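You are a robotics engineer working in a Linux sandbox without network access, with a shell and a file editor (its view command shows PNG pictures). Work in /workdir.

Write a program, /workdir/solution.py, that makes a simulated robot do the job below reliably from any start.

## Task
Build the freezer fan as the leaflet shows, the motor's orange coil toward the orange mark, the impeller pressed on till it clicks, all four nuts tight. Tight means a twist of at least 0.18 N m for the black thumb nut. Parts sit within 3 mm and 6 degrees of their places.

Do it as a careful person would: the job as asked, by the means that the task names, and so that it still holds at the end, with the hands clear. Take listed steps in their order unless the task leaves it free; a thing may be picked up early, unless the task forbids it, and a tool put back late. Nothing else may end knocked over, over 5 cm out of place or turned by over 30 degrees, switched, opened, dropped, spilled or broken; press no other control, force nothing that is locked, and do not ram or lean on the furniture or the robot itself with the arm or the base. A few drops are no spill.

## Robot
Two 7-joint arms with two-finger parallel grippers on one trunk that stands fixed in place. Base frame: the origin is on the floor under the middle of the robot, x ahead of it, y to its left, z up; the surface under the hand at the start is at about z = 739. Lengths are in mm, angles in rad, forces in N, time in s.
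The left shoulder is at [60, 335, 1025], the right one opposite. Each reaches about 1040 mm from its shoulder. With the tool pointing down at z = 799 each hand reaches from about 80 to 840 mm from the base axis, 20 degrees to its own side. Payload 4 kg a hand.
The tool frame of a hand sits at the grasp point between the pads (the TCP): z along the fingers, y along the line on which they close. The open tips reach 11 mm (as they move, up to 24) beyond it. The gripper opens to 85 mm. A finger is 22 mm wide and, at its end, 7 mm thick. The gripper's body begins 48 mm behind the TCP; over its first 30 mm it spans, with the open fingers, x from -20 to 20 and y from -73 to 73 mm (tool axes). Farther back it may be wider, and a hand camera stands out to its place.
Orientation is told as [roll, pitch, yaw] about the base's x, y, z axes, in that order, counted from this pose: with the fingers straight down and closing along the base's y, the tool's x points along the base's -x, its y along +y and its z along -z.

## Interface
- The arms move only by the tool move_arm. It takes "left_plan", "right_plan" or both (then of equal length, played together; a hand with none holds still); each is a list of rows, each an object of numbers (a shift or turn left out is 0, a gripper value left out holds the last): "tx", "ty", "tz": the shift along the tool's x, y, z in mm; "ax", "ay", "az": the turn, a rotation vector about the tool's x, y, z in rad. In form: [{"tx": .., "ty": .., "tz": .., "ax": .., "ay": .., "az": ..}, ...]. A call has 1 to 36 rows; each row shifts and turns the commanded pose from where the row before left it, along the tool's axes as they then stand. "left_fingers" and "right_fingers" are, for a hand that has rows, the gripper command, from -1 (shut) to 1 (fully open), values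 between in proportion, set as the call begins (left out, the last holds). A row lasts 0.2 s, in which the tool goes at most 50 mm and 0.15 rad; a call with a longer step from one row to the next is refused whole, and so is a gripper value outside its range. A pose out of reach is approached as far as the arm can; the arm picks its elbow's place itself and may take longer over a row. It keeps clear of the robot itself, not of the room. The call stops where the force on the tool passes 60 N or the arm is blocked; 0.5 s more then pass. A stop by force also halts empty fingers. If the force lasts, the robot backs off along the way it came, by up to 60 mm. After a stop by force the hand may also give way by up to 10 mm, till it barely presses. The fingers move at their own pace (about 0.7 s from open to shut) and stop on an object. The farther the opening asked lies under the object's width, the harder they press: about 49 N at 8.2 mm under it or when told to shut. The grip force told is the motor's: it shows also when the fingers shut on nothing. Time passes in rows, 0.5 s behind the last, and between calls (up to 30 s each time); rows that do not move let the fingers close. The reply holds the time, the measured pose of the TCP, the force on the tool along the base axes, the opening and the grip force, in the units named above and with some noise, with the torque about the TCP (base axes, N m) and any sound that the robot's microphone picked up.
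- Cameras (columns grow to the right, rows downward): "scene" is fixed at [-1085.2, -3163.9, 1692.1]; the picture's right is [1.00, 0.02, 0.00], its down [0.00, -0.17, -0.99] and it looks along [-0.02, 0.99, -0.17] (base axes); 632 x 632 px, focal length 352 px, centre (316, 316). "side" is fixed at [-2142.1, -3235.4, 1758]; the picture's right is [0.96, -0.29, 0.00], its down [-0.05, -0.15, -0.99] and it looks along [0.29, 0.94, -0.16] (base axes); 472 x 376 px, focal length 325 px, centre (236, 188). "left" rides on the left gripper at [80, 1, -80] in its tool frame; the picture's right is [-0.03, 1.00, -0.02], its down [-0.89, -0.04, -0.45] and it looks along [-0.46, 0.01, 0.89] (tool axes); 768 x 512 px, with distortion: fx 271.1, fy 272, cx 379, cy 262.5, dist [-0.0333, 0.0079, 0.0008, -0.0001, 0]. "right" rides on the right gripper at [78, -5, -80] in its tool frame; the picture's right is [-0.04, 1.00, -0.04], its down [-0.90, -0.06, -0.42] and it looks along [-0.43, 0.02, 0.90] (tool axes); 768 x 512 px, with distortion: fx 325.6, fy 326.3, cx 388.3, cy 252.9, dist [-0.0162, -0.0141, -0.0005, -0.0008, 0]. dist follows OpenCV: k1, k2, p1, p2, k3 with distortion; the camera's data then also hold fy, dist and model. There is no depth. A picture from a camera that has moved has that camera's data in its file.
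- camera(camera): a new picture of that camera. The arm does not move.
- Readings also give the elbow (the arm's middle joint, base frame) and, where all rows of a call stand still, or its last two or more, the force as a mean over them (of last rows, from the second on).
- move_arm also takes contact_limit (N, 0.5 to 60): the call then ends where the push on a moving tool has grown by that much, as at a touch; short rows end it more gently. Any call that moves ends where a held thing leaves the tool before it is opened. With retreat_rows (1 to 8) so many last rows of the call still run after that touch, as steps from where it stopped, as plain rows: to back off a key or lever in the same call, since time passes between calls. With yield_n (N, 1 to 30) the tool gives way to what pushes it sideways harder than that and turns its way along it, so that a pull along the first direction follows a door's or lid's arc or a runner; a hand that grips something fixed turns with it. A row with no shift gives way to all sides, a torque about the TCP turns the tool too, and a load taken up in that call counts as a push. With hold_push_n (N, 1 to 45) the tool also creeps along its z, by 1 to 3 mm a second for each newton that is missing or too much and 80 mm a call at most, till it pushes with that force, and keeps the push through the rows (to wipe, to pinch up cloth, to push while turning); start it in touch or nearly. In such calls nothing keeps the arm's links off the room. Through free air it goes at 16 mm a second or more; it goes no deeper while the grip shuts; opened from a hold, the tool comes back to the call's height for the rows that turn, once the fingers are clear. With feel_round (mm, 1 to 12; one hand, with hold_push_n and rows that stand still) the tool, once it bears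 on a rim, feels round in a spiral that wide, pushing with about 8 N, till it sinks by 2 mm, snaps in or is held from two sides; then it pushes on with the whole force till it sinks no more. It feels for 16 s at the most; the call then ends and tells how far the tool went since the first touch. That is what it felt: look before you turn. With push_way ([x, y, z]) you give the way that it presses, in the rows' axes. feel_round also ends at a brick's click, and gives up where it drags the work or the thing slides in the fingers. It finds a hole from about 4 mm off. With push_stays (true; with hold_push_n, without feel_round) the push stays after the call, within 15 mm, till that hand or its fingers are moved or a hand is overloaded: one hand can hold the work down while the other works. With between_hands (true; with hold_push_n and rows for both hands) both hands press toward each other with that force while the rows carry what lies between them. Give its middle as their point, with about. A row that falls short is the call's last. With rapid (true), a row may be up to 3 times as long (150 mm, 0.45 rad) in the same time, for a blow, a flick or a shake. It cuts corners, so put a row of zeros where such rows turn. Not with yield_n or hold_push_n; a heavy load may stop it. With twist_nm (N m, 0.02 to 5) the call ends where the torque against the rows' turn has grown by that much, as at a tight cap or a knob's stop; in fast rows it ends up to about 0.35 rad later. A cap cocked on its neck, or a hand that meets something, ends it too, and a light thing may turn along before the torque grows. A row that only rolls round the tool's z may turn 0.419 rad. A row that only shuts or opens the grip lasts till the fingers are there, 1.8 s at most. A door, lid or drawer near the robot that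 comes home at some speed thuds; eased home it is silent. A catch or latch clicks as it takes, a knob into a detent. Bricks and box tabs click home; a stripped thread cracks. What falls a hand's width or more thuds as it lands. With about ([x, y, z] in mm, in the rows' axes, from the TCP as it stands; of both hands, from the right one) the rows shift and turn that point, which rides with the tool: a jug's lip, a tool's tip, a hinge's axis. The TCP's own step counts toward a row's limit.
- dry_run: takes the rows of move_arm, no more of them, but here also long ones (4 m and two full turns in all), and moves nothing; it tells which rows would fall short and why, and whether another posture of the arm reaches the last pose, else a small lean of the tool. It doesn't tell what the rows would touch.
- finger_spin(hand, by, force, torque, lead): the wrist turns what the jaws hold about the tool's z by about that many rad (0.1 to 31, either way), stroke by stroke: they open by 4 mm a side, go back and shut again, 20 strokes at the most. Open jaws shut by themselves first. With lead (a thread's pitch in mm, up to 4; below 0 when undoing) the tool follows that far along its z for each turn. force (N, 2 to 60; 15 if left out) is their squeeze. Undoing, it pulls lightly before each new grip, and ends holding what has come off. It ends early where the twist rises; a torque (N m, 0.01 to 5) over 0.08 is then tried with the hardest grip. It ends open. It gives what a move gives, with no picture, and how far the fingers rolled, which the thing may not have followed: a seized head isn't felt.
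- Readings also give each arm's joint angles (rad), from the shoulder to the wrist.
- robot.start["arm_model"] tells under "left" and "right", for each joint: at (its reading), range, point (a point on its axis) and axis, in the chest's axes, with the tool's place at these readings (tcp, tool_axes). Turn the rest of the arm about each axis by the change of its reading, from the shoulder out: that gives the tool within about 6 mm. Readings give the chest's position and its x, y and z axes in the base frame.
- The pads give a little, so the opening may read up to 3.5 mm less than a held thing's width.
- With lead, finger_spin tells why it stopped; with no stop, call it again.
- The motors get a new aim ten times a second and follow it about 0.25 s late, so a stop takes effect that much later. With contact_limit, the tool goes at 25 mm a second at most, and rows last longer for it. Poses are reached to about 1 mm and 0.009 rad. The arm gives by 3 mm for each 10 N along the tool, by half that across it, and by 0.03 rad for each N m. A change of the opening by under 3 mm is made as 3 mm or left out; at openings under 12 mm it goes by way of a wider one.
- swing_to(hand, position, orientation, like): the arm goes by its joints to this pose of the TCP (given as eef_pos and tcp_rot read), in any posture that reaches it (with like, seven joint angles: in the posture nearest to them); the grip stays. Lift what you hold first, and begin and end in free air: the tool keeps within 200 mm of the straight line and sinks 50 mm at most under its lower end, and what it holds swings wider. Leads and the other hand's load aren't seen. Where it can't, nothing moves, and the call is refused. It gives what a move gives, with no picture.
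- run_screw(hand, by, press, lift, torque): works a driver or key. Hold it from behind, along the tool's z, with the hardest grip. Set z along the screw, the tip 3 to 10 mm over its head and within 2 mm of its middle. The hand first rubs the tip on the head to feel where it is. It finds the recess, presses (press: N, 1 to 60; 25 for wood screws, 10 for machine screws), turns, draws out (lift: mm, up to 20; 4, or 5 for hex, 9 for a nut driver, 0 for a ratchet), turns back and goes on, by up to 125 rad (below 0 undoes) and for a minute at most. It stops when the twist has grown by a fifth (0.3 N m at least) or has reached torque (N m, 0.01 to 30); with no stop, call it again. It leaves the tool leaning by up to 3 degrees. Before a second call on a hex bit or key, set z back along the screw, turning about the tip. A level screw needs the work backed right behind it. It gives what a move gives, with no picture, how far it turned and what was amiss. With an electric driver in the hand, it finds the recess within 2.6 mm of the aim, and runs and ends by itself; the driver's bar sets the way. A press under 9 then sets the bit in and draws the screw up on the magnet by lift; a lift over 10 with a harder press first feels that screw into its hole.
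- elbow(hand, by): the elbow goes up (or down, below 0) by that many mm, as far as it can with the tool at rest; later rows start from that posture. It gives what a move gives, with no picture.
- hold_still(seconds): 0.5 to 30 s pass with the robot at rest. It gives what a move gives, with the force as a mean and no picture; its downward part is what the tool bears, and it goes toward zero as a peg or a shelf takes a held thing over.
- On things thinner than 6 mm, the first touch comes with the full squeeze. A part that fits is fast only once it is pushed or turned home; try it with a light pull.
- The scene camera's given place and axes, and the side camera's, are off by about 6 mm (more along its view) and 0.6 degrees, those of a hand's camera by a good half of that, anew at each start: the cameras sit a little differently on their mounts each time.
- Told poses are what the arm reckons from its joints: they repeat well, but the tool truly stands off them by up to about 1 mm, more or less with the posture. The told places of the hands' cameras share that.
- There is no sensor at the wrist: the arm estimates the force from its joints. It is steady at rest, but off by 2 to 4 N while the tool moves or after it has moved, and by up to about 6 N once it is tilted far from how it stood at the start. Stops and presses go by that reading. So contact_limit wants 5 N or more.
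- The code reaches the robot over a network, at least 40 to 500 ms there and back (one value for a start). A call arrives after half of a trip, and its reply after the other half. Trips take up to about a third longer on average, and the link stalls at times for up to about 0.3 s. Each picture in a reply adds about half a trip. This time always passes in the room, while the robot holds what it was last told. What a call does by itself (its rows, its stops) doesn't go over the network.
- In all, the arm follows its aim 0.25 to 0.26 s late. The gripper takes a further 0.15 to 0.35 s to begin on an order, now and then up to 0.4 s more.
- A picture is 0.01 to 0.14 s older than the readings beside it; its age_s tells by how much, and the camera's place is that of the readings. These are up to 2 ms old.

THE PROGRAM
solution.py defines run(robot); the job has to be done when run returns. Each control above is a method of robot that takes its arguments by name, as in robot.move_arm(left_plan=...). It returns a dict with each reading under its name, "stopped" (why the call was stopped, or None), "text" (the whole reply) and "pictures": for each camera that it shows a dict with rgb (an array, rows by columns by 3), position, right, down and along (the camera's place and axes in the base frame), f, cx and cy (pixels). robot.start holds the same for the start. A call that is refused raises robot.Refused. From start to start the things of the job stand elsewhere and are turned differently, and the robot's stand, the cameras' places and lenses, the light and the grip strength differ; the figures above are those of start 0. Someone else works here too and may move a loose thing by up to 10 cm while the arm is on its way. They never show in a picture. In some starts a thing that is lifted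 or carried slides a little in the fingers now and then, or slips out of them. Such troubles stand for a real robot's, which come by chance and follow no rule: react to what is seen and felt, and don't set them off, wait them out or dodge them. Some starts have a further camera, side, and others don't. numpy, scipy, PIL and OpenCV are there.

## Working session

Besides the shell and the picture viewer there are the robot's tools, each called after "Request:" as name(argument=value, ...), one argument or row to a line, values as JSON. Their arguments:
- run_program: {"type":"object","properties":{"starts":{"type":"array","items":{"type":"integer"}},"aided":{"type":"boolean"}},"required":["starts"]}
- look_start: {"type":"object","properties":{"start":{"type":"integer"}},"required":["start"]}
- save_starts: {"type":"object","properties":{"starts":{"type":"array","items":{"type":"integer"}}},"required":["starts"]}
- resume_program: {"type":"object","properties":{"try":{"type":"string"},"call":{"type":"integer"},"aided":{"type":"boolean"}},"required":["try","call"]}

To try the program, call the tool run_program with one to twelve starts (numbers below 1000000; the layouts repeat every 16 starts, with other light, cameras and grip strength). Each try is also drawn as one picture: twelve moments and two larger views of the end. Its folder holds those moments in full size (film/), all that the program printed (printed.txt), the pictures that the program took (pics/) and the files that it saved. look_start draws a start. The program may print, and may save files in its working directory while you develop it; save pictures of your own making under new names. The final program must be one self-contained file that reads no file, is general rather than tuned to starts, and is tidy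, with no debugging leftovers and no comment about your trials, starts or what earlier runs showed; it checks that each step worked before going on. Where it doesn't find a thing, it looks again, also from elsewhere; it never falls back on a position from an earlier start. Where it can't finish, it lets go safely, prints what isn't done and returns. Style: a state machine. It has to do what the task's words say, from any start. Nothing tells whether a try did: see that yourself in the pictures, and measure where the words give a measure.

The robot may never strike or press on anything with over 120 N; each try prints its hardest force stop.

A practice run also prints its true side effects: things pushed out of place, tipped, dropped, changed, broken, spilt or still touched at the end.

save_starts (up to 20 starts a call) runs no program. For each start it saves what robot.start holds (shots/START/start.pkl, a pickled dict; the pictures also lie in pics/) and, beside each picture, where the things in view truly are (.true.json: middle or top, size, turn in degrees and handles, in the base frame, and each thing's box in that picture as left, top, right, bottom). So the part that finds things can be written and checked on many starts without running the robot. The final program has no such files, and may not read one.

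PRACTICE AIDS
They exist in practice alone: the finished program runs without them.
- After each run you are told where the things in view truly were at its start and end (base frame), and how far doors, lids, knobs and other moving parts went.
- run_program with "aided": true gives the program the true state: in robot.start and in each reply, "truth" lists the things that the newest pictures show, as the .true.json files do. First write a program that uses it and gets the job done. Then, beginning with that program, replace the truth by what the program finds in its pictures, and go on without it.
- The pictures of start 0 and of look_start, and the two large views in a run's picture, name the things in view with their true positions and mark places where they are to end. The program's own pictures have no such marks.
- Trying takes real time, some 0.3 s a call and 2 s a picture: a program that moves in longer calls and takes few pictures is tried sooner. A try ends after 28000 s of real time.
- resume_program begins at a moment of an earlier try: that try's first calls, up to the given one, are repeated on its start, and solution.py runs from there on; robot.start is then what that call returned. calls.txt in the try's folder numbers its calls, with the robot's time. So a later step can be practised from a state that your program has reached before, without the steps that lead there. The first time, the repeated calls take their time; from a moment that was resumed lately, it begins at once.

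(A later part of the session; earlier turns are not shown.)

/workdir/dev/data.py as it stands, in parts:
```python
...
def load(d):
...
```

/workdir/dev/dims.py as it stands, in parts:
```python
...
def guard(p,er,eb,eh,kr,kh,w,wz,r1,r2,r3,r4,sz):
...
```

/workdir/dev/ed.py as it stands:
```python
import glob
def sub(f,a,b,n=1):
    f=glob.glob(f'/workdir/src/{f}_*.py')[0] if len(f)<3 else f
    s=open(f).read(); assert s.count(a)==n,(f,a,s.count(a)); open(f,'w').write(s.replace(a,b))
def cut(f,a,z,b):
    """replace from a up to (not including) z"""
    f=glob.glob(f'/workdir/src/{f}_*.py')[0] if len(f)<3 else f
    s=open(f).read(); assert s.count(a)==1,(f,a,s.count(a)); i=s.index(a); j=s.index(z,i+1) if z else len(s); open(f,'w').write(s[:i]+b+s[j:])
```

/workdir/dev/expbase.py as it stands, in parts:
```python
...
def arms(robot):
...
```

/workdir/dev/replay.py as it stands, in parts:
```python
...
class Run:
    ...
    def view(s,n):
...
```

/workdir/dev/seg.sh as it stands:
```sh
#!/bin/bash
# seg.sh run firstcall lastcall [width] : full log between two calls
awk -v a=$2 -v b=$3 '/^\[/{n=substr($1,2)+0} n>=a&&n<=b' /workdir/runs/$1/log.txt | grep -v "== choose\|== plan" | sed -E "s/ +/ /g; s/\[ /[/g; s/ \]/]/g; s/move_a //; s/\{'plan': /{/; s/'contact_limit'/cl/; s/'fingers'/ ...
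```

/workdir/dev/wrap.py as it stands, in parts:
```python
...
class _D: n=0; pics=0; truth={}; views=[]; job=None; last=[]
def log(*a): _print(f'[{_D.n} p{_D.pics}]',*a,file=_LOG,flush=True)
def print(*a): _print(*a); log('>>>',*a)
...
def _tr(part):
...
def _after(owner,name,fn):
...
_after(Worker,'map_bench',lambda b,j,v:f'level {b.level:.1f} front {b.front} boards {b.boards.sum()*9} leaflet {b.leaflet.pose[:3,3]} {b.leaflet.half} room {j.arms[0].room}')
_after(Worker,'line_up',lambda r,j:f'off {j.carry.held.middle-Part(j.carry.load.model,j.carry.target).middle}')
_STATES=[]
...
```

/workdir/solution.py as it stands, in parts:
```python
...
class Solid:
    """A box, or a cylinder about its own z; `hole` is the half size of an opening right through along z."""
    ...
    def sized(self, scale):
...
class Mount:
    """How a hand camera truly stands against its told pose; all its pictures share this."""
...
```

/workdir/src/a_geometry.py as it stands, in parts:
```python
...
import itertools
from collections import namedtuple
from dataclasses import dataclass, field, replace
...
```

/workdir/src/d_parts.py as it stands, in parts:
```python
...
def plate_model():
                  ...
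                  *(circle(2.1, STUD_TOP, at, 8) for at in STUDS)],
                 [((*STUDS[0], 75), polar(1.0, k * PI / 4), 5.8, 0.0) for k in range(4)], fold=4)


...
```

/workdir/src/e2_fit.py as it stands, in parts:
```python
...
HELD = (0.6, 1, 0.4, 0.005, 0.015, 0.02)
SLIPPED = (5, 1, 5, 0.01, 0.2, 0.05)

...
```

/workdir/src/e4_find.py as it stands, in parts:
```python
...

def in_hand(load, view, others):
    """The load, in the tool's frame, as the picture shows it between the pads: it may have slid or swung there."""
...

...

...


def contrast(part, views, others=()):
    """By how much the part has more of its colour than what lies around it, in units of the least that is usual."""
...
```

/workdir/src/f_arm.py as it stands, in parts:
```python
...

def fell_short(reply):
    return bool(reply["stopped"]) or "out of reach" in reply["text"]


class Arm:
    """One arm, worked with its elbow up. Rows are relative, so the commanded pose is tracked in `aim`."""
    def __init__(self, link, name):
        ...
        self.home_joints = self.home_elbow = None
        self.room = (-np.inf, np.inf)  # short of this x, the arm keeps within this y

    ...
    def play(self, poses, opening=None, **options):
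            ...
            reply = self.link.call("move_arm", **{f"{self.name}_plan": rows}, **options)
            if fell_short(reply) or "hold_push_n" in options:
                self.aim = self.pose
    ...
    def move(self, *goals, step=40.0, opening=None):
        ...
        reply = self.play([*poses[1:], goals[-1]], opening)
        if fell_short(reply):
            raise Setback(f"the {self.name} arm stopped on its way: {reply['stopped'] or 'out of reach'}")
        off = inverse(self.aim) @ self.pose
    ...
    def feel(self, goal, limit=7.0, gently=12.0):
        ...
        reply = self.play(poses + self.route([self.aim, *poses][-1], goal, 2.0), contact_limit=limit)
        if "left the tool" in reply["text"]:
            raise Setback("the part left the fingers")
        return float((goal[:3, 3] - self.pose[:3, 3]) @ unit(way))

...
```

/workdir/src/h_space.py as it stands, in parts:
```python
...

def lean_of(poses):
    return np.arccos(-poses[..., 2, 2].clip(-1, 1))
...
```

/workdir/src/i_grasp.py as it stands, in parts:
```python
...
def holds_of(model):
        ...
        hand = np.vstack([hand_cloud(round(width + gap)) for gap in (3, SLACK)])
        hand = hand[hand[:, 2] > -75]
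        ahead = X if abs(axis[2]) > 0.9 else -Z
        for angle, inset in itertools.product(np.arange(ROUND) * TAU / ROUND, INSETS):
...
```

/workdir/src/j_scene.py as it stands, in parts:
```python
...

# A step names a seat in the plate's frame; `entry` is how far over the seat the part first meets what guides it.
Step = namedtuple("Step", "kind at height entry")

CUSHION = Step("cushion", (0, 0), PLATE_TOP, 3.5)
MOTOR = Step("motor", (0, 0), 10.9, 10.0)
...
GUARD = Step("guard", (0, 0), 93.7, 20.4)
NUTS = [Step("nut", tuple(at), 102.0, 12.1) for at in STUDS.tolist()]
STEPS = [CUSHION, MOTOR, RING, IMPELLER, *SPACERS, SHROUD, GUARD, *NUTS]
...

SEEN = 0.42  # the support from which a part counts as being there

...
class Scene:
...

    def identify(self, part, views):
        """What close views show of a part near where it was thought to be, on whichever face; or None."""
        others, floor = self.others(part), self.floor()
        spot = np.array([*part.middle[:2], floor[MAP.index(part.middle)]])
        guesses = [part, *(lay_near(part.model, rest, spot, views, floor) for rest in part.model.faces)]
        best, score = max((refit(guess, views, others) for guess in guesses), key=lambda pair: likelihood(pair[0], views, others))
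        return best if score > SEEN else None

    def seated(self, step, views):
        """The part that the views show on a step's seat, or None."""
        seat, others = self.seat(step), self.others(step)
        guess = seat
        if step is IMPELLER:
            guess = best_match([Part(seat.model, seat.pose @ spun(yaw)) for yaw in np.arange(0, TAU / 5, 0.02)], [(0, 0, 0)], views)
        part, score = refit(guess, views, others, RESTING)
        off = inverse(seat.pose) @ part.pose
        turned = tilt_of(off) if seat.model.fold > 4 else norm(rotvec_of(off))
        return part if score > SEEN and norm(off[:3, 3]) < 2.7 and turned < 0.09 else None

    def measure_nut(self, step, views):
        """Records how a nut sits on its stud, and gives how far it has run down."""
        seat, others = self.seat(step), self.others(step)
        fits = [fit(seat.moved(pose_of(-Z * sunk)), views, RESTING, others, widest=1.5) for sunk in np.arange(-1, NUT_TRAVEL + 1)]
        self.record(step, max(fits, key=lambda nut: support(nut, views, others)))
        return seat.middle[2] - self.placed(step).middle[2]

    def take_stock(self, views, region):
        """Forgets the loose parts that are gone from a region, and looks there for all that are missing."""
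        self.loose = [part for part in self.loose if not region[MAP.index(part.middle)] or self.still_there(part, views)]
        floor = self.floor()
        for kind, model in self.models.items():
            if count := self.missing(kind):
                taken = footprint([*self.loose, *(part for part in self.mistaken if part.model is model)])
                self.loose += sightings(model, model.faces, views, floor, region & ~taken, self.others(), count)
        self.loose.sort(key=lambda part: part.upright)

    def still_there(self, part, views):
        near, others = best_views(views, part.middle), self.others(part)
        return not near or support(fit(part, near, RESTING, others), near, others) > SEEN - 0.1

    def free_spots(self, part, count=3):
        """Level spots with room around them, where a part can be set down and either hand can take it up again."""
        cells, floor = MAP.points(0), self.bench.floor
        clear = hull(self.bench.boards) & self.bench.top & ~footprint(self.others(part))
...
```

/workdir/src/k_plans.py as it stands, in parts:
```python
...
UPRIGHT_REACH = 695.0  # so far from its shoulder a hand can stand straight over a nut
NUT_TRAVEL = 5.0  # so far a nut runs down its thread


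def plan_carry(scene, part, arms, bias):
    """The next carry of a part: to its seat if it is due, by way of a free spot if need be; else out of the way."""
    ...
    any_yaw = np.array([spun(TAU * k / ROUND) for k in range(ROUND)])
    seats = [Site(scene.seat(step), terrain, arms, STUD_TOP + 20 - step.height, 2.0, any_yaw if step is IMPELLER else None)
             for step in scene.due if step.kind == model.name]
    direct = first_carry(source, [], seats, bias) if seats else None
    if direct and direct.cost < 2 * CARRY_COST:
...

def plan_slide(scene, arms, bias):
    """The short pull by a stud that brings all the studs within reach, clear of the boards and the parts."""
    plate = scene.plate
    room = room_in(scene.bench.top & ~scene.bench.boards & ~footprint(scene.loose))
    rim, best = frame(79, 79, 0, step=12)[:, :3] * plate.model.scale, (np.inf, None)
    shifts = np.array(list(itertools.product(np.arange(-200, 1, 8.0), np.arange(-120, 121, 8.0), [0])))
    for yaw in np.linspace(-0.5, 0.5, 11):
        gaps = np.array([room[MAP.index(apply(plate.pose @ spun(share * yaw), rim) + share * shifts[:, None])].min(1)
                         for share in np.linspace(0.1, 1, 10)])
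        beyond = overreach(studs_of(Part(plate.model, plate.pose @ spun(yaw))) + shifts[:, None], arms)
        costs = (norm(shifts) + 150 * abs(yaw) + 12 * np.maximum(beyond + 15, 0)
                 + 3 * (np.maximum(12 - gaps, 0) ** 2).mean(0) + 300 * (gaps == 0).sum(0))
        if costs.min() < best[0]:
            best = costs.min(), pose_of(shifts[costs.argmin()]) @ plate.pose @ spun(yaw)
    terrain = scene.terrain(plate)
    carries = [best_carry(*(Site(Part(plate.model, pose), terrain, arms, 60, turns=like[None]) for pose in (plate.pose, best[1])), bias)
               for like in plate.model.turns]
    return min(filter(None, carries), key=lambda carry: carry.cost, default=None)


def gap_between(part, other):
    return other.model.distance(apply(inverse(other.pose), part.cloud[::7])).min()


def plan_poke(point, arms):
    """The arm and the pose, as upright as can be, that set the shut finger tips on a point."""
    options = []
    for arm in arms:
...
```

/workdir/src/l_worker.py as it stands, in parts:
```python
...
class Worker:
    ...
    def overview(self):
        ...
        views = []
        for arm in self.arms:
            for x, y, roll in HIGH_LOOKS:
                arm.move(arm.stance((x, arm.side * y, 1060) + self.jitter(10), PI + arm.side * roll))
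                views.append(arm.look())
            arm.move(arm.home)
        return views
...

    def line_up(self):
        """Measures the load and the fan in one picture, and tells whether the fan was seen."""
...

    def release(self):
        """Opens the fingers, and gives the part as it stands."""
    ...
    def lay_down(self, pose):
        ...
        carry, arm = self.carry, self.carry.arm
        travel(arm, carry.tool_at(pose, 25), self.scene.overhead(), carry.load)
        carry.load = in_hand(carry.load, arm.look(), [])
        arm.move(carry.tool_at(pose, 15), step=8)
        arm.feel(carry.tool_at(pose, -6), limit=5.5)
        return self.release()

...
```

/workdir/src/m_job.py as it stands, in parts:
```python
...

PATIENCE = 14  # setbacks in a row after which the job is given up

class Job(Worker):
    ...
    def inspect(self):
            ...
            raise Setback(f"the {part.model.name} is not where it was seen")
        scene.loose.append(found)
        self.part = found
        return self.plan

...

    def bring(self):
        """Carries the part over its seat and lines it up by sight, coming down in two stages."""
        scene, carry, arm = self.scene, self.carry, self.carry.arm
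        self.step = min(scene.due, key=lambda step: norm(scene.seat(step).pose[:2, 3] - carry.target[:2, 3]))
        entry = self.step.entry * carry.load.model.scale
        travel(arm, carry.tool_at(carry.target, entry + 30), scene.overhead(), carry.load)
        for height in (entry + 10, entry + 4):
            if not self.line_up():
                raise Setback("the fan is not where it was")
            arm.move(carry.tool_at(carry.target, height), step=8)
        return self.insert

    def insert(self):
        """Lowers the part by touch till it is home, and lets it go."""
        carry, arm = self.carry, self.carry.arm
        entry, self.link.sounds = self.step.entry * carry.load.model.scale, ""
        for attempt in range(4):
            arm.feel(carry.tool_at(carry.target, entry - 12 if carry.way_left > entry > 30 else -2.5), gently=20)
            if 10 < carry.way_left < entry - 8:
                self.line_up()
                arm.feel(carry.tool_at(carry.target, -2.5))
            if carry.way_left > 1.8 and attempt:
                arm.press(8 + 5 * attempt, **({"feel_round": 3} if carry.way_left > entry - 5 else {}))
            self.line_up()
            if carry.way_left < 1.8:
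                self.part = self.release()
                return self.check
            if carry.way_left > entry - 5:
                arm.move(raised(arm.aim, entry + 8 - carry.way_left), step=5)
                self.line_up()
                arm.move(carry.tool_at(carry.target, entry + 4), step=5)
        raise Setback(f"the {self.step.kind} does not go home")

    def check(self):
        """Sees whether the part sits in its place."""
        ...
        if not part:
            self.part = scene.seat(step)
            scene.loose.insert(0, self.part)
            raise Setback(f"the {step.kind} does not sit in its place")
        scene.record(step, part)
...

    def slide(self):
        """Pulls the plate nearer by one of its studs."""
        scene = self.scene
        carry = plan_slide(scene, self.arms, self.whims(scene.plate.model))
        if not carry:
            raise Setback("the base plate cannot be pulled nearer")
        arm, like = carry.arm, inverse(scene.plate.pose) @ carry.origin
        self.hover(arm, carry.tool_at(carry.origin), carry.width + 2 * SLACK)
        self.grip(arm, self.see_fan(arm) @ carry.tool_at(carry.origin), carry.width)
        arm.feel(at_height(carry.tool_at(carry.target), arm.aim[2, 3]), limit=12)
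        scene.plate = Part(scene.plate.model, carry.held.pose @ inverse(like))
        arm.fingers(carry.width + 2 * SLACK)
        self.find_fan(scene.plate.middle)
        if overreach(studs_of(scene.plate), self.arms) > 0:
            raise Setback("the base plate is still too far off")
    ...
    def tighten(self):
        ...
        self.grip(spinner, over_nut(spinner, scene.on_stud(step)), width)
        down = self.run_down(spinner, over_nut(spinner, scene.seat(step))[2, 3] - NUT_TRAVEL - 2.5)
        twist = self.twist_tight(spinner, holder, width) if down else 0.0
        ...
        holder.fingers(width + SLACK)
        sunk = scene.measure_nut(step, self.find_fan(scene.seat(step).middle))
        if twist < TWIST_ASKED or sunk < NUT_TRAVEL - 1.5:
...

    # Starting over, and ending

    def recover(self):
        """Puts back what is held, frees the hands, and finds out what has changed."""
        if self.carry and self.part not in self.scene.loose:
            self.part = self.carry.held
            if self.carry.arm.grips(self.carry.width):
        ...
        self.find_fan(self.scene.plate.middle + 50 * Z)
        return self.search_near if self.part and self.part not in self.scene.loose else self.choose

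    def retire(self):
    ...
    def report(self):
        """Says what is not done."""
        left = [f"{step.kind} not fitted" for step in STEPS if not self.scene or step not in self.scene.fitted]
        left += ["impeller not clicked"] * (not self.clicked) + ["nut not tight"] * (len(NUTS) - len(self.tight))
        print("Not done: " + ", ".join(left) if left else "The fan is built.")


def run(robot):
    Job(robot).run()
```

```bash
cd /workdir && python - <<'E'
exec(open('dev/ed.py').read())
# plate pinches
sub('d','''                 [((*STUDS[0], 75), polar(1.0, k * PI / 4), 5.8, 0.0) for k in range(4)], fold=4)''',
'''                 [((0, 0, 10.2), Y, 57.2, 0.0), ((0, 0, 10.2), X, 69, 0.2),
                  *(((*at, 75), axis, 5.8, 5.0) for at in STUDS for axis in (X, Y))], fold=4)''')
sub('i','''        hand = hand[hand[:, 2] > -75]
''','')
cut('k','def plan_slide','def gap_between','''def plan_slide(scene, arms, bias):
    """The short pull that brings all the studs within reach, clear of the boards and the parts."""
    plate = scene.plate
    room = room_in(scene.bench.top & ~scene.bench.boards & ~footprint(scene.loose))
    rim, best = frame(79, 79, 0, step=8)[:, :3] * plate.model.scale, (np.inf, None)
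    shifts = np.array(list(itertools.product(np.arange(-200, 1, 8.0), np.arange(-120, 121, 8.0), [0])))
    for yaw in np.linspace(-0.4, 0.4, 9):
        gaps = np.array([room[MAP.index(apply(plate.pose @ spun(share * yaw), rim) + share * shifts[:, None])].min(1)
                         for share in np.linspace(0.1, 1, 10)])
        crowding = np.maximum(12 - gaps, 0) ** 2
        beyond = overreach(studs_of(Part(plate.model, plate.pose @ spun(yaw))) + shifts[:, None], arms)
        costs = (norm(shifts) + 150 * abs(yaw) + 12 * np.maximum(beyond + 15, 0)
                 + 3 * crowding.mean(0) + crowding[-1] + 300 * (gaps == 0).sum(0))
        if costs.min() < best[0]:
            best = costs.min(), pose_of(shifts[costs.argmin()]) @ plate.pose @ spun(yaw)
    terrain, as_it_is = scene.terrain(plate), pose_of()[None]
    return best_carry(*(Site(Part(plate.model, pose), terrain, arms, 60, turns=as_it_is) for pose in (plate.pose, best[1])), bias)


''')
cut('k','def gap_between','def plan_poke','')
sub('k','''def plan_carry(scene''','''def gap_between(part, other):
    """The least gap between a part, at its place or on its way straight up from there, and another."""
    column = part.cloud[::7] + np.arange(0, 61, 15)[:, None, None] * Z
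    return other.model.distance(apply(inverse(other.pose), column)).min()


def plan_carry(scene''')
sub('k','''    seats = [Site(scene.seat(step), terrain, arms, STUD_TOP + 20 - step.height, 2.0, any_yaw if step is IMPELLER else None)
             for step in scene.due if step.kind == model.name]
''','''    steps = [step for step in scene.due if step.kind == model.name]
    seats = [Site(scene.seat(step), terrain, arms, STUD_TOP + 20 - step.height, 2.0, any_yaw if step is IMPELLER else None)
             for step in steps if all(gap_between(scene.seat(step), other) > 1.5 for other in scene.loose if other is not part)]
    if steps and not seats:
        return None
''')
sub('k','''NUT_TRAVEL = 5.0  # so far a nut runs down its thread
''','')
# steps
cut('j','# A step names a seat','CUSHION = ','''# A step names a seat in the plate's frame; `entry` is how far over the seat the part first meets what guides it,
# and `play` how far over or under the seat it may come to rest.
Step = namedtuple("Step", "kind at height entry play", defaults=[1.8])

''')
sub('j','Step("nut", tuple(at), 102.0, 12.1)','Step("nut", tuple(at), 103.2, 10.9, 4.0)')
sub('j','''SEEN = 0.42''','''GUARD_EYE_TOP = 96.6
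SEEN = 0.42''')
cut('j','    def identify','    def take_stock','''    def identify(self, part, views):
        """What close views show of a part near where it was thought to be, on whichever face; or None."""
        others, floor = self.others(part), self.floor()
        spot = np.array([*part.middle[:2], floor[MAP.index(part.middle)]])
        guesses = [part, *(lay_near(part.model, rest, spot, views, floor) for rest in part.model.faces)]
        best, score = max((refit(guess, views, others) for guess in guesses), key=lambda pair: likelihood(pair[0], views, others))
        return levelled(best, views, others) if score > SEEN else None

    def sits(self, step, part):
        """Whether a part is on a step's seat."""
        offs = inverse(self.seat(step).pose) @ part.pose @ part.model.turns
        off = offs[norm(rotvec_of(offs)).argmin()]
        turned = tilt_of(off) if part.model.fold > 4 else norm(rotvec_of(off))
        return norm(off[:2, 3]) < 2.5 and abs(off[2, 3]) < step.play + 0.7 and turned < 0.09

    def seated(self, step, views):
        """The part that the views show on a step's seat, or None."""
        guess, others = self.seat(step), self.others(step)
        if step is IMPELLER:
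            guess = best_match([Part(guess.model, guess.pose @ spun(yaw)) for yaw in np.arange(0, TAU / 5, 0.02)], [(0, 0, 0)], views)
        part, score = refit(guess, views, others, RESTING)
        part = levelled(part, views, others)
        return part if score > SEEN - 0.04 and self.sits(step, part) else None

    def measure_nut(self, step, views):
        """Records how a nut sits on its stud, and gives the gap between it and the guard."""
        down, others = self.seat(step._replace(height=GUARD_EYE_TOP)), self.others(step)
        fits = [fit(down.moved(pose_of(Z * gap)), views, LEVEL, others, widest=1.5) for gap in range(10)]
        self.record(step, max(fits, key=lambda nut: support(nut, views, others)))
        return self.placed(step).middle[2] - down.middle[2]

''')
cut('j','    def take_stock','    def free_spots','''    def take_stock(self, views, region):
        """Forgets the loose parts that are gone from a region, and looks there for all that are missing."""
        again = [self.seen_again(part, views) if region[MAP.index(part.middle)] else part for part in self.loose]
        self.loose, floor = list(filter(None, again)), self.floor()
        for kind, model in self.models.items():
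            if count := self.missing(kind):
                taken = footprint([*self.loose, *(part for part in self.mistaken if part.model is model)])
                self.loose += sightings(model, model.faces, views, floor, region & ~taken, self.others(), count)
        self.loose.sort(key=lambda part: part.upright)

    def seen_again(self, part, views):
        """The part where the views show it, near its old place; or None if it is gone."""
        near, others = best_views(views, part.middle), self.others(part)
        part = fit(part, near, RESTING, others)
        return part if not near or support(part, near, others) > SEEN - 0.1 else None

''')
sub('e2','''SLID = ''','''LEVEL = (3, 3, 1.5, 0.002, 0.002, 0.1)
SLID = ''')
sub('e2','SLIPPED = (5, 1, 5, 0.01, 0.2, 0.05)','SLIPPED = (3, 1, 5, 0.02, 0.2, 0.05)')
cut('e4','def in_hand','def contrast','''def levelled(part, views, others):
    """The part set level, unless the pictures clearly show that it is tilted."""
    about = pose_of(part.middle)
    axis = part.pose[:3, 2] * np.sign(part.pose[2, 2])
    level = fit(part.moved(about @ pose_of(rotation=turn(swing(axis, Z))) @ inverse(about)), views, LEVEL, others, widest=1.5)
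    return level if part.upright and support(level, views, others) > support(part, views, others) - 0.04 else part


def in_hand(load, view, others):
    """The load, in the tool's frame, as the picture shows it between the pads: it may have slid or swung there."""
    pinch = view.tool @ pose_of(Z * (tip_reach(view.opening) - 5))

    def tried(x, z, swung, leeway):
        start = pinch @ nudge((x, 0, z, 0, swung, 0)) @ inverse(pinch) @ view.tool @ load.pose
        part = fit(Part(load.model, start), [view], leeway, others, pinch)
        return support(part, [view], others), part

    slips = itertools.product((-4, 0, 4), (0, 4, 8), (-0.15, 0, 0.15))
    score, kept = tried(0, 0, 0, HELD)
    rival, slipped = max((tried(*slip, SLIPPED) for slip in slips), key=lambda pair: pair[0])
    apart = norm(view.project(kept.outline(view.eye)[0]) - view.project(slipped.outline(view.eye)[0]))
    clearly = rival > score + 0.08 and apart[slipped.visible(view, others)].mean() > 2
    return (slipped if clearly else kept).moved(inverse(view.tool))


''')
# arm
sub('f','''        self.room = (-np.inf''','''        self.strained = 0  # so many moves in a row have run into a joint's end
        self.room = (-np.inf''')
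sub('f','''def fell_short(reply):
    return bool(reply["stopped"]) or "out of reach" in reply["text"]


''','')
sub('f','''            if fell_short(reply) or "hold_push_n" in options:''','''            self.strained = self.strained + 1 if "out of reach" in reply["text"] else 0
            if reply["stopped"] or self.strained or "hold_push_n" in options:''')
sub('f','''        if fell_short(reply):
''','''        if reply["stopped"] or self.strained:
''')
sub('f','''        if "left the tool" in reply["text"]:
            raise Setback("the part left the fingers")
''','''        if self.strained or "left the tool" in reply["text"]:
            raise Setback(f"the {self.name} arm stopped on its way: {reply['stopped'] or 'out of reach'}")
''')
sub('h','''def lean_of(poses):''','''def eased(arm, pose, lift=0.0):
    """The pose, with its lean changed no more than it takes for the arm to reach it."""
    roll, lean = arm.roll_and_lean(pose)
    poses = np.array([arm.stance(pose[:3, 3], roll, lean + 0.6 * change) for change in LEANS])
    return poses[arm.reaches(poses, lift).argmax()]


def lean_of(poses):''')
sub('l','''        travel(arm, carry.tool_at(pose, 25), self.scene.overhead(), carry.load)
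        carry.load = in_hand(carry.load, arm.look(), [])
        arm.move(carry.tool_at(pose, 15), step=8)
        arm.feel(carry.tool_at(pose, -6), limit=5.5)
''','''        travel(arm, eased(arm, carry.tool_at(pose, 25)), self.scene.overhead(), carry.load)
        carry.load = in_hand(carry.load, arm.look(), [])
        arm.move(eased(arm, carry.tool_at(pose, 15)), step=8)
        arm.feel(raised(arm.aim, -21), limit=5.5)
''')
sub('l','''    def line_up(self):''','''    def unbend(self, arm):
        """Frees an arm that has run into a joint's end."""
        arm.play(arm.route(arm.aim, eased(arm, raised(arm.aim, 40), 80), 20.0))
        if arm.strained > 2:
            arm.swing_to(arm.home, arm.home_joints)

    def line_up(self):''')
sub('l','''    def release(self):''','''    def lower(self, step, aside, force):
        """Lowers the load by touch, shifted so far aside; once it is on its guide, it is pressed with that force."""
        carry, arm = self.carry, self.carry.arm
        entry, shift = step.entry * carry.load.model.scale, pose_of(turn(Z * yaw_of(arm.aim)) @ (*aside, 0))
        if carry.way_left > entry:
            arm.move(shift @ carry.tool_at(carry.target, entry + 4), step=8)
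        arm.feel(shift @ carry.tool_at(carry.target, entry - 12 if carry.way_left > entry > 30 else -1 - step.play), gently=20)
        if 10 < carry.way_left < entry - 8:
            self.line_up()
            arm.feel(shift @ carry.tool_at(carry.target, -1 - step.play))
        if force and step.play < carry.way_left < entry - 5:
            arm.press(force)
        self.line_up()

    def release(self):''')
cut('m','    def bring(self):','    def check(self):','''    def bring(self):
        """Carries the part over its seat and lines it up by sight, from afar and from close by."""
        scene, carry, arm = self.scene, self.carry, self.carry.arm
        self.step = min(scene.due, key=lambda step: norm(scene.seat(step).pose[:2, 3] - carry.target[:2, 3]))
        entry = self.step.entry * carry.load.model.scale
        travel(arm, carry.tool_at(carry.target, entry + 30), scene.overhead(), carry.load)
        if self.line_up():
            arm.move(carry.tool_at(carry.target, entry + 10), step=8)
            if self.line_up():
                return self.insert
        raise Setback("the fan is not where it was")

    def insert(self):
        """Lowers the part till it is home, and lets it go; where it lands on a rim, it is tried a little aside."""
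        carry, arm, step = self.carry, self.carry.arm, self.step
        entry, self.link.sounds = step.entry * carry.load.model.scale, ""
        for aside in ASIDES:
            for force in (0, 0, 14, 22):
                self.lower(step, aside, force)
                if carry.way_left < (entry - 4 if step in NUTS else step.play) or "snap" in self.link.sounds:
                    self.part = self.release()
                    return self.check
                if carry.way_left > entry - 5:
                    break
            else:
                raise Setback(f"the {step.kind} sticks on its way down")
            arm.move(raised(arm.aim, entry + 8 - carry.way_left), step=5)
            self.line_up()
        raise Setback(f"the {step.kind} does not go on")

''')
sub('m','''PATIENCE = 14''','''ASIDES = ((0, 0), (0, 0), (1, 0), (-1, 0), (0.5, 1), (-0.5, -1), (-2, 0.5), (2, -0.5))
PATIENCE = 14''')
sub('m','''            self.part = scene.seat(step)
            scene.loose.insert(0, self.part)
''','''            self.part = self.part or scene.seat(step)
            scene.loose.insert(0, self.part)
''')
sub('m','''        scene.loose.append(found)
        self.part = found
''','''        for step in scene.due:
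            if step.kind == found.model.name and scene.sits(step, found):
                scene.record(step, found)
                return self.done(f"{step.kind} fitted")
        scene.loose.append(found)
        self.part = found
''')
cut('m','    def slide(self):','        self.find_fan(scene.plate.middle)\n','''    def slide(self):
        """Pulls the plate nearer, by its ribs or else by a stud."""
        scene = self.scene
        carry = plan_slide(scene, self.arms, self.whims(scene.plate.model))
        if not carry:
            raise Setback("the base plate cannot be pulled nearer")
        arm = carry.arm
        self.hover(arm, carry.tool_at(carry.origin), carry.width + SLACK)
        self.grip(arm, self.see_fan(arm) @ carry.tool_at(carry.origin), carry.width)
        arm.feel(at_height(carry.tool_at(carry.target), arm.aim[2, 3]), limit=20)
        scene.plate = carry.held
        arm.fingers(carry.width + SLACK)
''')
sub('m','''        if self.carry and self.part not in self.scene.loose:
''','''        for arm in self.arms:
            if arm.strained and self.scene and (self.carry or arm.read("grasp_force") < 2):
                self.unbend(arm)
        if self.carry and self.part not in self.scene.loose:
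''')
sub('m','''        return self.search_near if self.part and self.part not in self.scene.loose else self.choose
''','''        if self.part and self.part not in self.scene.loose:
            return self.search_near
        return self.search if self.scene.due and self.setbacks % 3 == 0 else self.choose
''')
sub('m','''        down = self.run_down(spinner, over_nut(spinner, scene.seat(step))[2, 3] - NUT_TRAVEL - 2.5)''','''        down = self.run_down(spinner, over_nut(spinner, scene.seat(step._replace(height=GUARD_EYE_TOP)))[2, 3] - 2.5)''')
cut('m','        sunk = scene.measure_nut','    # Starting over','''        gap = scene.measure_nut(step, self.find_fan(scene.seat(step).middle))
        if twist < TWIST_ASKED or gap > 2:
            raise Setback(f"a nut is {gap:.1f} mm over the guard and has borne {twist:.2f} N m")
        self.tight.append(step)
        return self.done(f"nut tightened with {twist:.2f} N m or more")

''')
cut('m','        left = [f"{step.kind} not fitted"','def run(robot)','''        left = [f"{step.kind} not fitted" for step in STEPS if not self.scene or step not in self.scene.fitted]
        left += ["impeller not clicked"] * (not self.clicked) + ["nut not tight"] * (len(NUTS) - len(self.tight))
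        print("Not done: " + ", ".join(f"{n} x {what}" for what, n in Counter(left).items()) if left else "The fan is built.")


''')
sub('a','from collections import namedtuple','from collections import Counter, namedtuple')
sub('/workdir/dev/wrap.py',"_after(Worker,'line_up'","_after(Scene,'measure_nut',lambda r,S,st,v:f'gap {r:.2f} s={support(S.placed(st),v,S.others(st)):.2f} {_tr(S.placed(st))}')\n_after(Worker,'line_up'")
E
time python dev/t_plan.py 015_start16{1,2,3} & python dev/t_plan.py 015_start16{4,6} 015_start175; wait
```

```text
015_start164 scale 0.935 slide 45 r 0.9 VIA w53 lean [0. 0.] by [-72.   8.] 0 left -17 (12s); cushion l 0.6 w5 lean [0. 0.] (5s); motor l 0.4 w47 lean [0. 0.] (1s); drip ring l 0.6 w28 lean [2. 0.] (1s); impeller r 0.3 w26 lean [0. 0.] (6s); spacer l 1.5 VIA w18 lean [15. 15.] (5s); spacer l 3.5 w18 lean [60. 30.] (1s); spacer l 0.5 w18 lean [0. 0.] (1s); spacer l 1.3 w18 lean [16. 15.] (1s); spacer l 1.4 w18 lean [15. 15.] (0s); shroud l 0.5 w4 lean [0. 0.] (2s); guard r 0.5 w22 lean [1. 0.] (5s); nut r 0.7 w25 lean [2. 0.] (1s); nut r 0.6 w25 lean [1. 0.] (0s); nut r 0.7 w25 lean [1. 0.] (0s); nut r 0.7 w25 lean [1. 0.] (0s); tight r lean 45 d 162 (0s); tight NONE; tight l lean 60 d 162 (1s); tight r lean 60 d 162 (1s)
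015_start166 scale 0.922 slide 120 l 2.5 VIA w64 lean [15. 15.] by [-136.   32.] 0 left -18 (12s); cushion l 0.6 w5 lean [0. 0.] (4s); motor l 0.2 w46 lean [1. 0.] (1s); drip ring l 0.6 w28 lean [1. 0.] (1s); impeller r 0.3 w26 lean [0. 0.] (6s); spacer l 0.5 w18 lean [0. 0.] (2s); spacer l 0.4 w18 lean [0. 0.] (1s); spacer l 0.6 w18 lean [1. 0.] (1s); spacer l 0.6 w18 lean [0. 0.] (1s); shroud l 0.3 w4 lean [0. 0.] (2s); guard r 0.5 w22 lean [0. 0.] (5s); nut r 0.6 w24 lean [1. 0.] (1s); nut r 0.6 w24 lean [1. 0.] (0s); nut r 0.7 w24 lean [1. 0.] (0s); nut r 1.4 w24 lean [16. 15.] (0s); tight l lean 45 d 159 (1s); tight r lean 60 d 160 (1s); tight r lean 45 d 159 (1s); tight l lean 60 d 159 (1s)
015_start175 scale 0.983 cushion l 0.7 w5 lean [0. 0.] (5s); motor l 1.0 w49 lean [0. 0.] (1s); drip ring l 1.3 w29 lean [2. 0.] (1s); impeller r 0.5 w28 lean [0. 0.] (6s); spacer l 3.3 w19 lean [60. 30.] (2s); spacer l 0.6 w19 lean [1. 0.] (2s); spacer l 0.8 w19 lean [1. 0.] (1s); spacer l 1.5 w19 lean [16. 15.] (1s); shroud l 0.3 w5 lean [0. 0.] (2s); guard r 0.3 w23 lean [0. 0.] (5s); nut r 0.6 w26 lean [1. 0.] (1s); nut r 1.2 w26 lean [0. 0.] (0s); nut r 0.8 w26 lean [3. 0.] (0s); nut r 1.1 w26 lean [1. 0.] (0s); tight l lean 60 d 172 (1s); tight r lean 45 d 170 (1s); tight r lean 60 d 169 (1s); tight l lean 45 d 170 (1s)
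015_start161 scale 0.966 slide 41 r 0.8 VIA w55 lean [0. 0.] by [-56. -16.] 0 left -16 (12s); cushion l 0.6 w5 lean [0. 0.] (5s); motor l 0.7 w48 lean [1. 0.] (1s); drip ring l 1.3 w29 lean [1. 0.] (1s); impeller r 0.3 w27 lean [0. 0.] (6s); spacer l 0.4 w19 lean [0. 0.] (2s); spacer l 0.4 w19 lean [1. 0.] (1s); spacer l 1.2 w19 lean [15. 15.] (1s); spacer l 1.4 w19 lean [15. 15.] (0s); shroud l 0.4 w5 lean [0. 0.] (2s); guard r 0.2 w23 lean [0. 0.] (5s); nut r 0.7 w26 lean [2. 0.] (1s); nut r 0.5 w26 lean [1. 0.] (0s); nut r 0.6 w26 lean [1. 0.] (0s); nut r 0.7 w26 lean [1. 0.] (0s); tight r lean 45 d 167 (1s); tight r lean 60 d 166 (1s); tight l lean 45 d 167 (1s); tight r lean 60 d 168 (1s)
015_start162 scale 0.957 slide 59 l 0.9 VIA w55 lean [0. 0.] by [-96. -24.] 0 left -17 (12s); cushion l 0.7 w5 lean [0. 0.] (4s); motor l 0.3 w48 lean [0. 0.] (1s); drip ring l 0.5 w29 lean [0. 0.] (1s); impeller r 0.3 w27 lean [0. 0.] (6s); spacer l 0.4 w19 lean [1. 0.] (2s); spacer l 0.6 w19 lean [1. 0.] (1s); spacer l 0.4 w19 lean [0. 0.] (1s); spacer l 0.5 w19 lean [0. 0.] (0s); shroud l 0.3 w5 lean [0. 0.] (2s); guard r 0.5 w22 lean [0. 0.] (5s); nut r 0.6 w25 lean [1. 0.] (1s); nut r 0.8 w25 lean [1. 0.] (0s); nut r 1.0 w25 lean [0. 0.] (0s); nut r 1.5 w25 lean [16. 15.] (0s); tight l lean 45 d 165 (1s); tight l lean 60 d 166 (1s); tight r lean 60 d 165 (1s); tight r lean 60 d 166 (1s)
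015_start163 scale 0.942 slide 16 r 0.9 VIA w54 lean [0. 0.] by [-40.   0.] 0 left -21 (12s); cushion r 0.7 w5 lean [0. 0.] (4s); motor l 0.5 w47 lean [0. 0.] (1s); drip ring r 1.3 w28 lean [1. 0.] (1s); impeller r 0.3 w26 lean [0. 0.] (6s); spacer l 0.4 w18 lean [1. 0.] (2s); spacer l 0.5 w18 lean [1. 0.] (1s); spacer l 0.6 w18 lean [1. 0.] (1s); spacer l 1.5 w18 lean [16. 15.] (0s); shroud l 0.7 w5 lean [6. 0.] (2s); guard r 0.4 w22 lean [0. 0.] (5s); nut r 0.8 w25 lean [1. 0.] (1s); nut r 0.8 w25 lean [1. 0.] (0s); nut l 0.6 w25 lean [0. 0.] (0s); nut r 0.7 w25 lean [2. 0.] (0s); tight r lean 45 d 163 (1s); tight r lean 45 d 163 (1s); tight l lean 45 d 163 (1s); tight l lean 45 d 163 (1s)
real	1m54.800s
user	1m53.161s
sys	0m0.881s
```

```bash
cd /workdir && tail -12 runs/015_start163/calls.txt | cut -c1-100; dev/seg.sh 015_start163 466 480 150; cat > dev/resume.py <<'E'
def run(robot):
    D=_pk.load(open(f'/workdir/runs/{RUN}/state.pkl','rb'))
    j=Job.__new__(Job); j.link=Link(robot); j.arms=[]
    for a in D['arms']:
        arm=Arm.__new__(Arm); vars(arm).update(a); arm.mount=Mount(a['mount']); arm.link=j.link; arm.aim=arm.pose; arm.strained=0; j.arms.append(arm)
    bench=Bench.__new__(Bench); vars(bench).update(D['bench']); bench.leaflet=Solid(**bench.leaflet)
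    b=dict(D['states'])[CALL]; _D.n=CALL
    S=j.scene=Scene(bench,Part(plate_model().sized(b['scale']),b['plate']))
    S.loose=[Part(S.models[k],p) for k,p in b['loose']]
    for k,p in b['fitted'].items(): S.record(STEPS[k],Part(S.models[STEPS[k].kind],b['plate']@p))
    j.chance=np.random.default_rng(0); j.carry=j.part=j.step=None; j.setbacks=0; j.clicked=b['clicked']; j.tight=[STEPS[k] for k in b['tight']]
    j.survey=j.choose; _D.job=j
    if 'experiment' in globals(): experiment(j)
    else: j.run()
E
cat > dev/rbuild.sh <<'E'
#!/bin/bash
# usage: rbuild.sh RUN CALL 'stop condition' limit [experiment.py]
cd /workdir; (cat src/*.py dev/wrap.py dev/resume.py $5; echo "RUN='$1'; CALL=$2"; echo "STOP=lambda j: ${3:-False}"; echo "LIMIT=${4:-9000}") > solution.py; python -c "exec(open('/workdir/solution.py').read())" && rm -f log.txt && echo built
E
chmod +x dev/rbuild.sh; python - <<'E'
import pickle
for r in (161,163,175): print(r,[n for n,b in pickle.load(open(f'/workdir/runs/015_start{r}/state.pkl','rb'))['states']])
E
```

```text
460 1091.3 s move_arm
461 1091.6 s camera
462 1093.7 s move_arm
463 1096.2 s move_arm
464 1096.5 s camera
465 1100.0 s move_arm
466 1101.2 s move_arm
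467 1103.4 s move_arm
468 1103.7 s camera
469 1108.2 s move_arm
470 1108.5 s camera
471 1113.8 s move_arm
[466 p175] 1101.2 r {2} [689.0 -64.8 883.8] [0.0 0.007 -2.66] F [1.9 -0.8 -0.3] Mz 0.0 w 35.3 0.1
[467 p175] 1103.4 r {7 f: 1.0} [663.2 -53.8 936.1] [0.161 0.157 -2.653] F [0.3 0.2 0.6] Mz -0.06 w 85.0 0.0
[469 p176] 1108.2 r {18 f: 1.0} [674.0 -70.2 938.8] [-0.209 -0.058 1.613] F [0.2 0.3 -0.9] Mz 0.2 w 85.0 0.1
[470 p177] track: True [619.3 -21.5 731.1] y-167.4 t0.1 s=0.53 TRUTH d=[-0.6 -0.4 1.] y-167.0 t0
[470 p177] seated: nut True off [0.1 0.2 0.8] y8.9 t0.7 s=0.51 TRUTH d=[0.2 -0.9 -0.] y0.0 t0
[470 p177] >>> nut fitted
[470 p177] == retire
[471 p177] 1113.8 r {17} [290.0 -315.2 1059.5] [-0.002 0.0 -3.054] F [0.5 -1.3 0.2] Mz -0.18 w 85.0 0.0
[471 p177] == report
[471 p177] >>> Not done: nut not tight nut not tight nut not tight nut not tight
161 [89, 115, 129, 153, 178, 203, 228, 241, 269, 295, 323, 350, 377, 402, 441, 471, 510, 536, 576, 598, 624, 648]
163 [88, 100, 124, 148, 175, 199, 212, 240, 266, 293, 319, 345, 371, 395, 419, 445, 470]
175 [90, 141, 168, 193, 219, 248, 274, 285, 315, 341, 367, 393, 419, 444, 473, 497, 521, 545]
```

```bash
cd /workdir && python - <<'E'
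s=open('dev/resume.py').read()
s=s.replace("def run(robot):\n","def run(robot):\n    def when(rc): return next(float(l.split()[1]) for l in open(f'/workdir/runs/{rc[0]}/calls.txt') if l.split()[0]==str(rc[1]))\n    RUN,CALL=min(POINTS,key=lambda rc:abs(when(rc)-robot.start['time_s']))\n")
open('dev/resume.py','w').write(s)
E
cat > dev/rbuild.sh <<'E'
#!/bin/bash
# usage: rbuild.sh "[('RUN',CALL),...]" 'stop condition' limit [experiment.py]
cd /workdir; (cat src/*.py dev/wrap.py dev/resume.py $4; echo "POINTS=$1"; echo "STOP=lambda j: ${2:-False}"; echo "LIMIT=${3:-9000}") > solution.py; python -c "exec(open('/workdir/solution.py').read())" && rm -f log.txt && echo built
E
dev/rbuild.sh "[('015_start163',470),('015_start175',545)]" "j.setbacks>1" 3000
```

```text
built
```

Request:
resume_program(
  try="015_start163",
  call=470,
  aided=true,
)

```text
start 163: the program ran to its end; ended at 1799 s after 80 calls; force stops 0; side effects: none; picture: runs/016_start163/film.png
truly, at the start (base frame, mm): fan base plate middle [655.0, -25.0, 785.0], turned -172.0 degrees; motor cushion middle [468.0, 156.0, 747.0], turned -90.0 degrees; fan motor middle [439.0, 248.0, 772.0], turned -92.0 degrees; drip ring middle [401.0, -397.0, 745.0], turned 46.0 degrees; fan shroud middle [727.0, 295.0, 758.0], turned 117.0 degrees; fan guard middle [623.0, -285.0, 748.0], turned 148.0 degrees; fan spacer middle [523.0, 184.0, 764.0], turned 78.0 degrees; fan spacer middle [437.0, 354.0, 764.0], turned 82.0 degrees; fan spacer middle [517.0, 310.0, 764.0], turned 32.0 degrees; fan spacer middle [699.0, 385.0, 764.0], turned -82.0 degrees; fan impeller middle [502.0, -213.0, 754.0], turned 150.0 degrees; black thumb nut middle [490.0, -288.0, 748.0], turned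 20.0 degrees; black thumb nut middle [508.0, 256.0, 748.0], turned -1.0 degrees; black thumb nut middle [483.0, -407.0, 748.0], turned 70.0 degrees; black thumb nut middle [597.0, -447.0, 748.0], turned -54.0 degrees; fan guard board middle [570.0, -301.0, 736.0], turned -101.0 degrees
truly, at the end (base frame, mm): fan base plate middle [626.0, -24.0, 785.0], turned -172.0 degrees; motor cushion middle [626.0, -23.0, 745.0], turned 8.0 degrees; fan motor middle [625.0, -15.0, 774.0], turned -172.0 degrees; drip ring middle [626.0, -22.0, 783.0], turned 163.0 degrees; fan shroud middle [626.0, -23.0, 803.0], turned 98.0 degrees; fan guard middle [626.0, -23.0, 828.0], turned -172.0 degrees; fan spacer middle [576.0, -89.0, 762.0], turned 99.0 degrees; fan spacer middle [692.0, -73.0, 762.0], turned -58.0 degrees; fan spacer middle [560.0, 26.0, 762.0], turned -14.0 degrees; fan spacer middle [676.0, 42.0, 762.0], turned 166.0 degrees; fan impeller middle [625.0, -23.0, 802.0], turned 143.0 degrees; black thumb nut middle [576.0, -90.0, 830.0], turned -164.0 degrees; black thumb nut middle [676.0, 42.0, 830.0], turned 176.0 degrees; black thumb nut middle [692.0, -73.0, 830.0], turned 168.0 degrees; cleaning cupboard first door middle [176.0, 588.0, 946.0], turned to 0.0 degrees (shut 0.0, open 95.0); fan guard board middle [570.0, -301.0, 736.0], turned -101.0 degrees
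truly, parts that move: cleaning cupboard first door turns from 0 (shut) to 95 (open) degrees: 0 at the start, 0 to 0 on the way, 0 at the end
nut tightened with 0.48 N m or more
nut tightened with 0.58 N m or more
nut tightened with 0.42 N m or more
Not done: 1 x nut not tight
```

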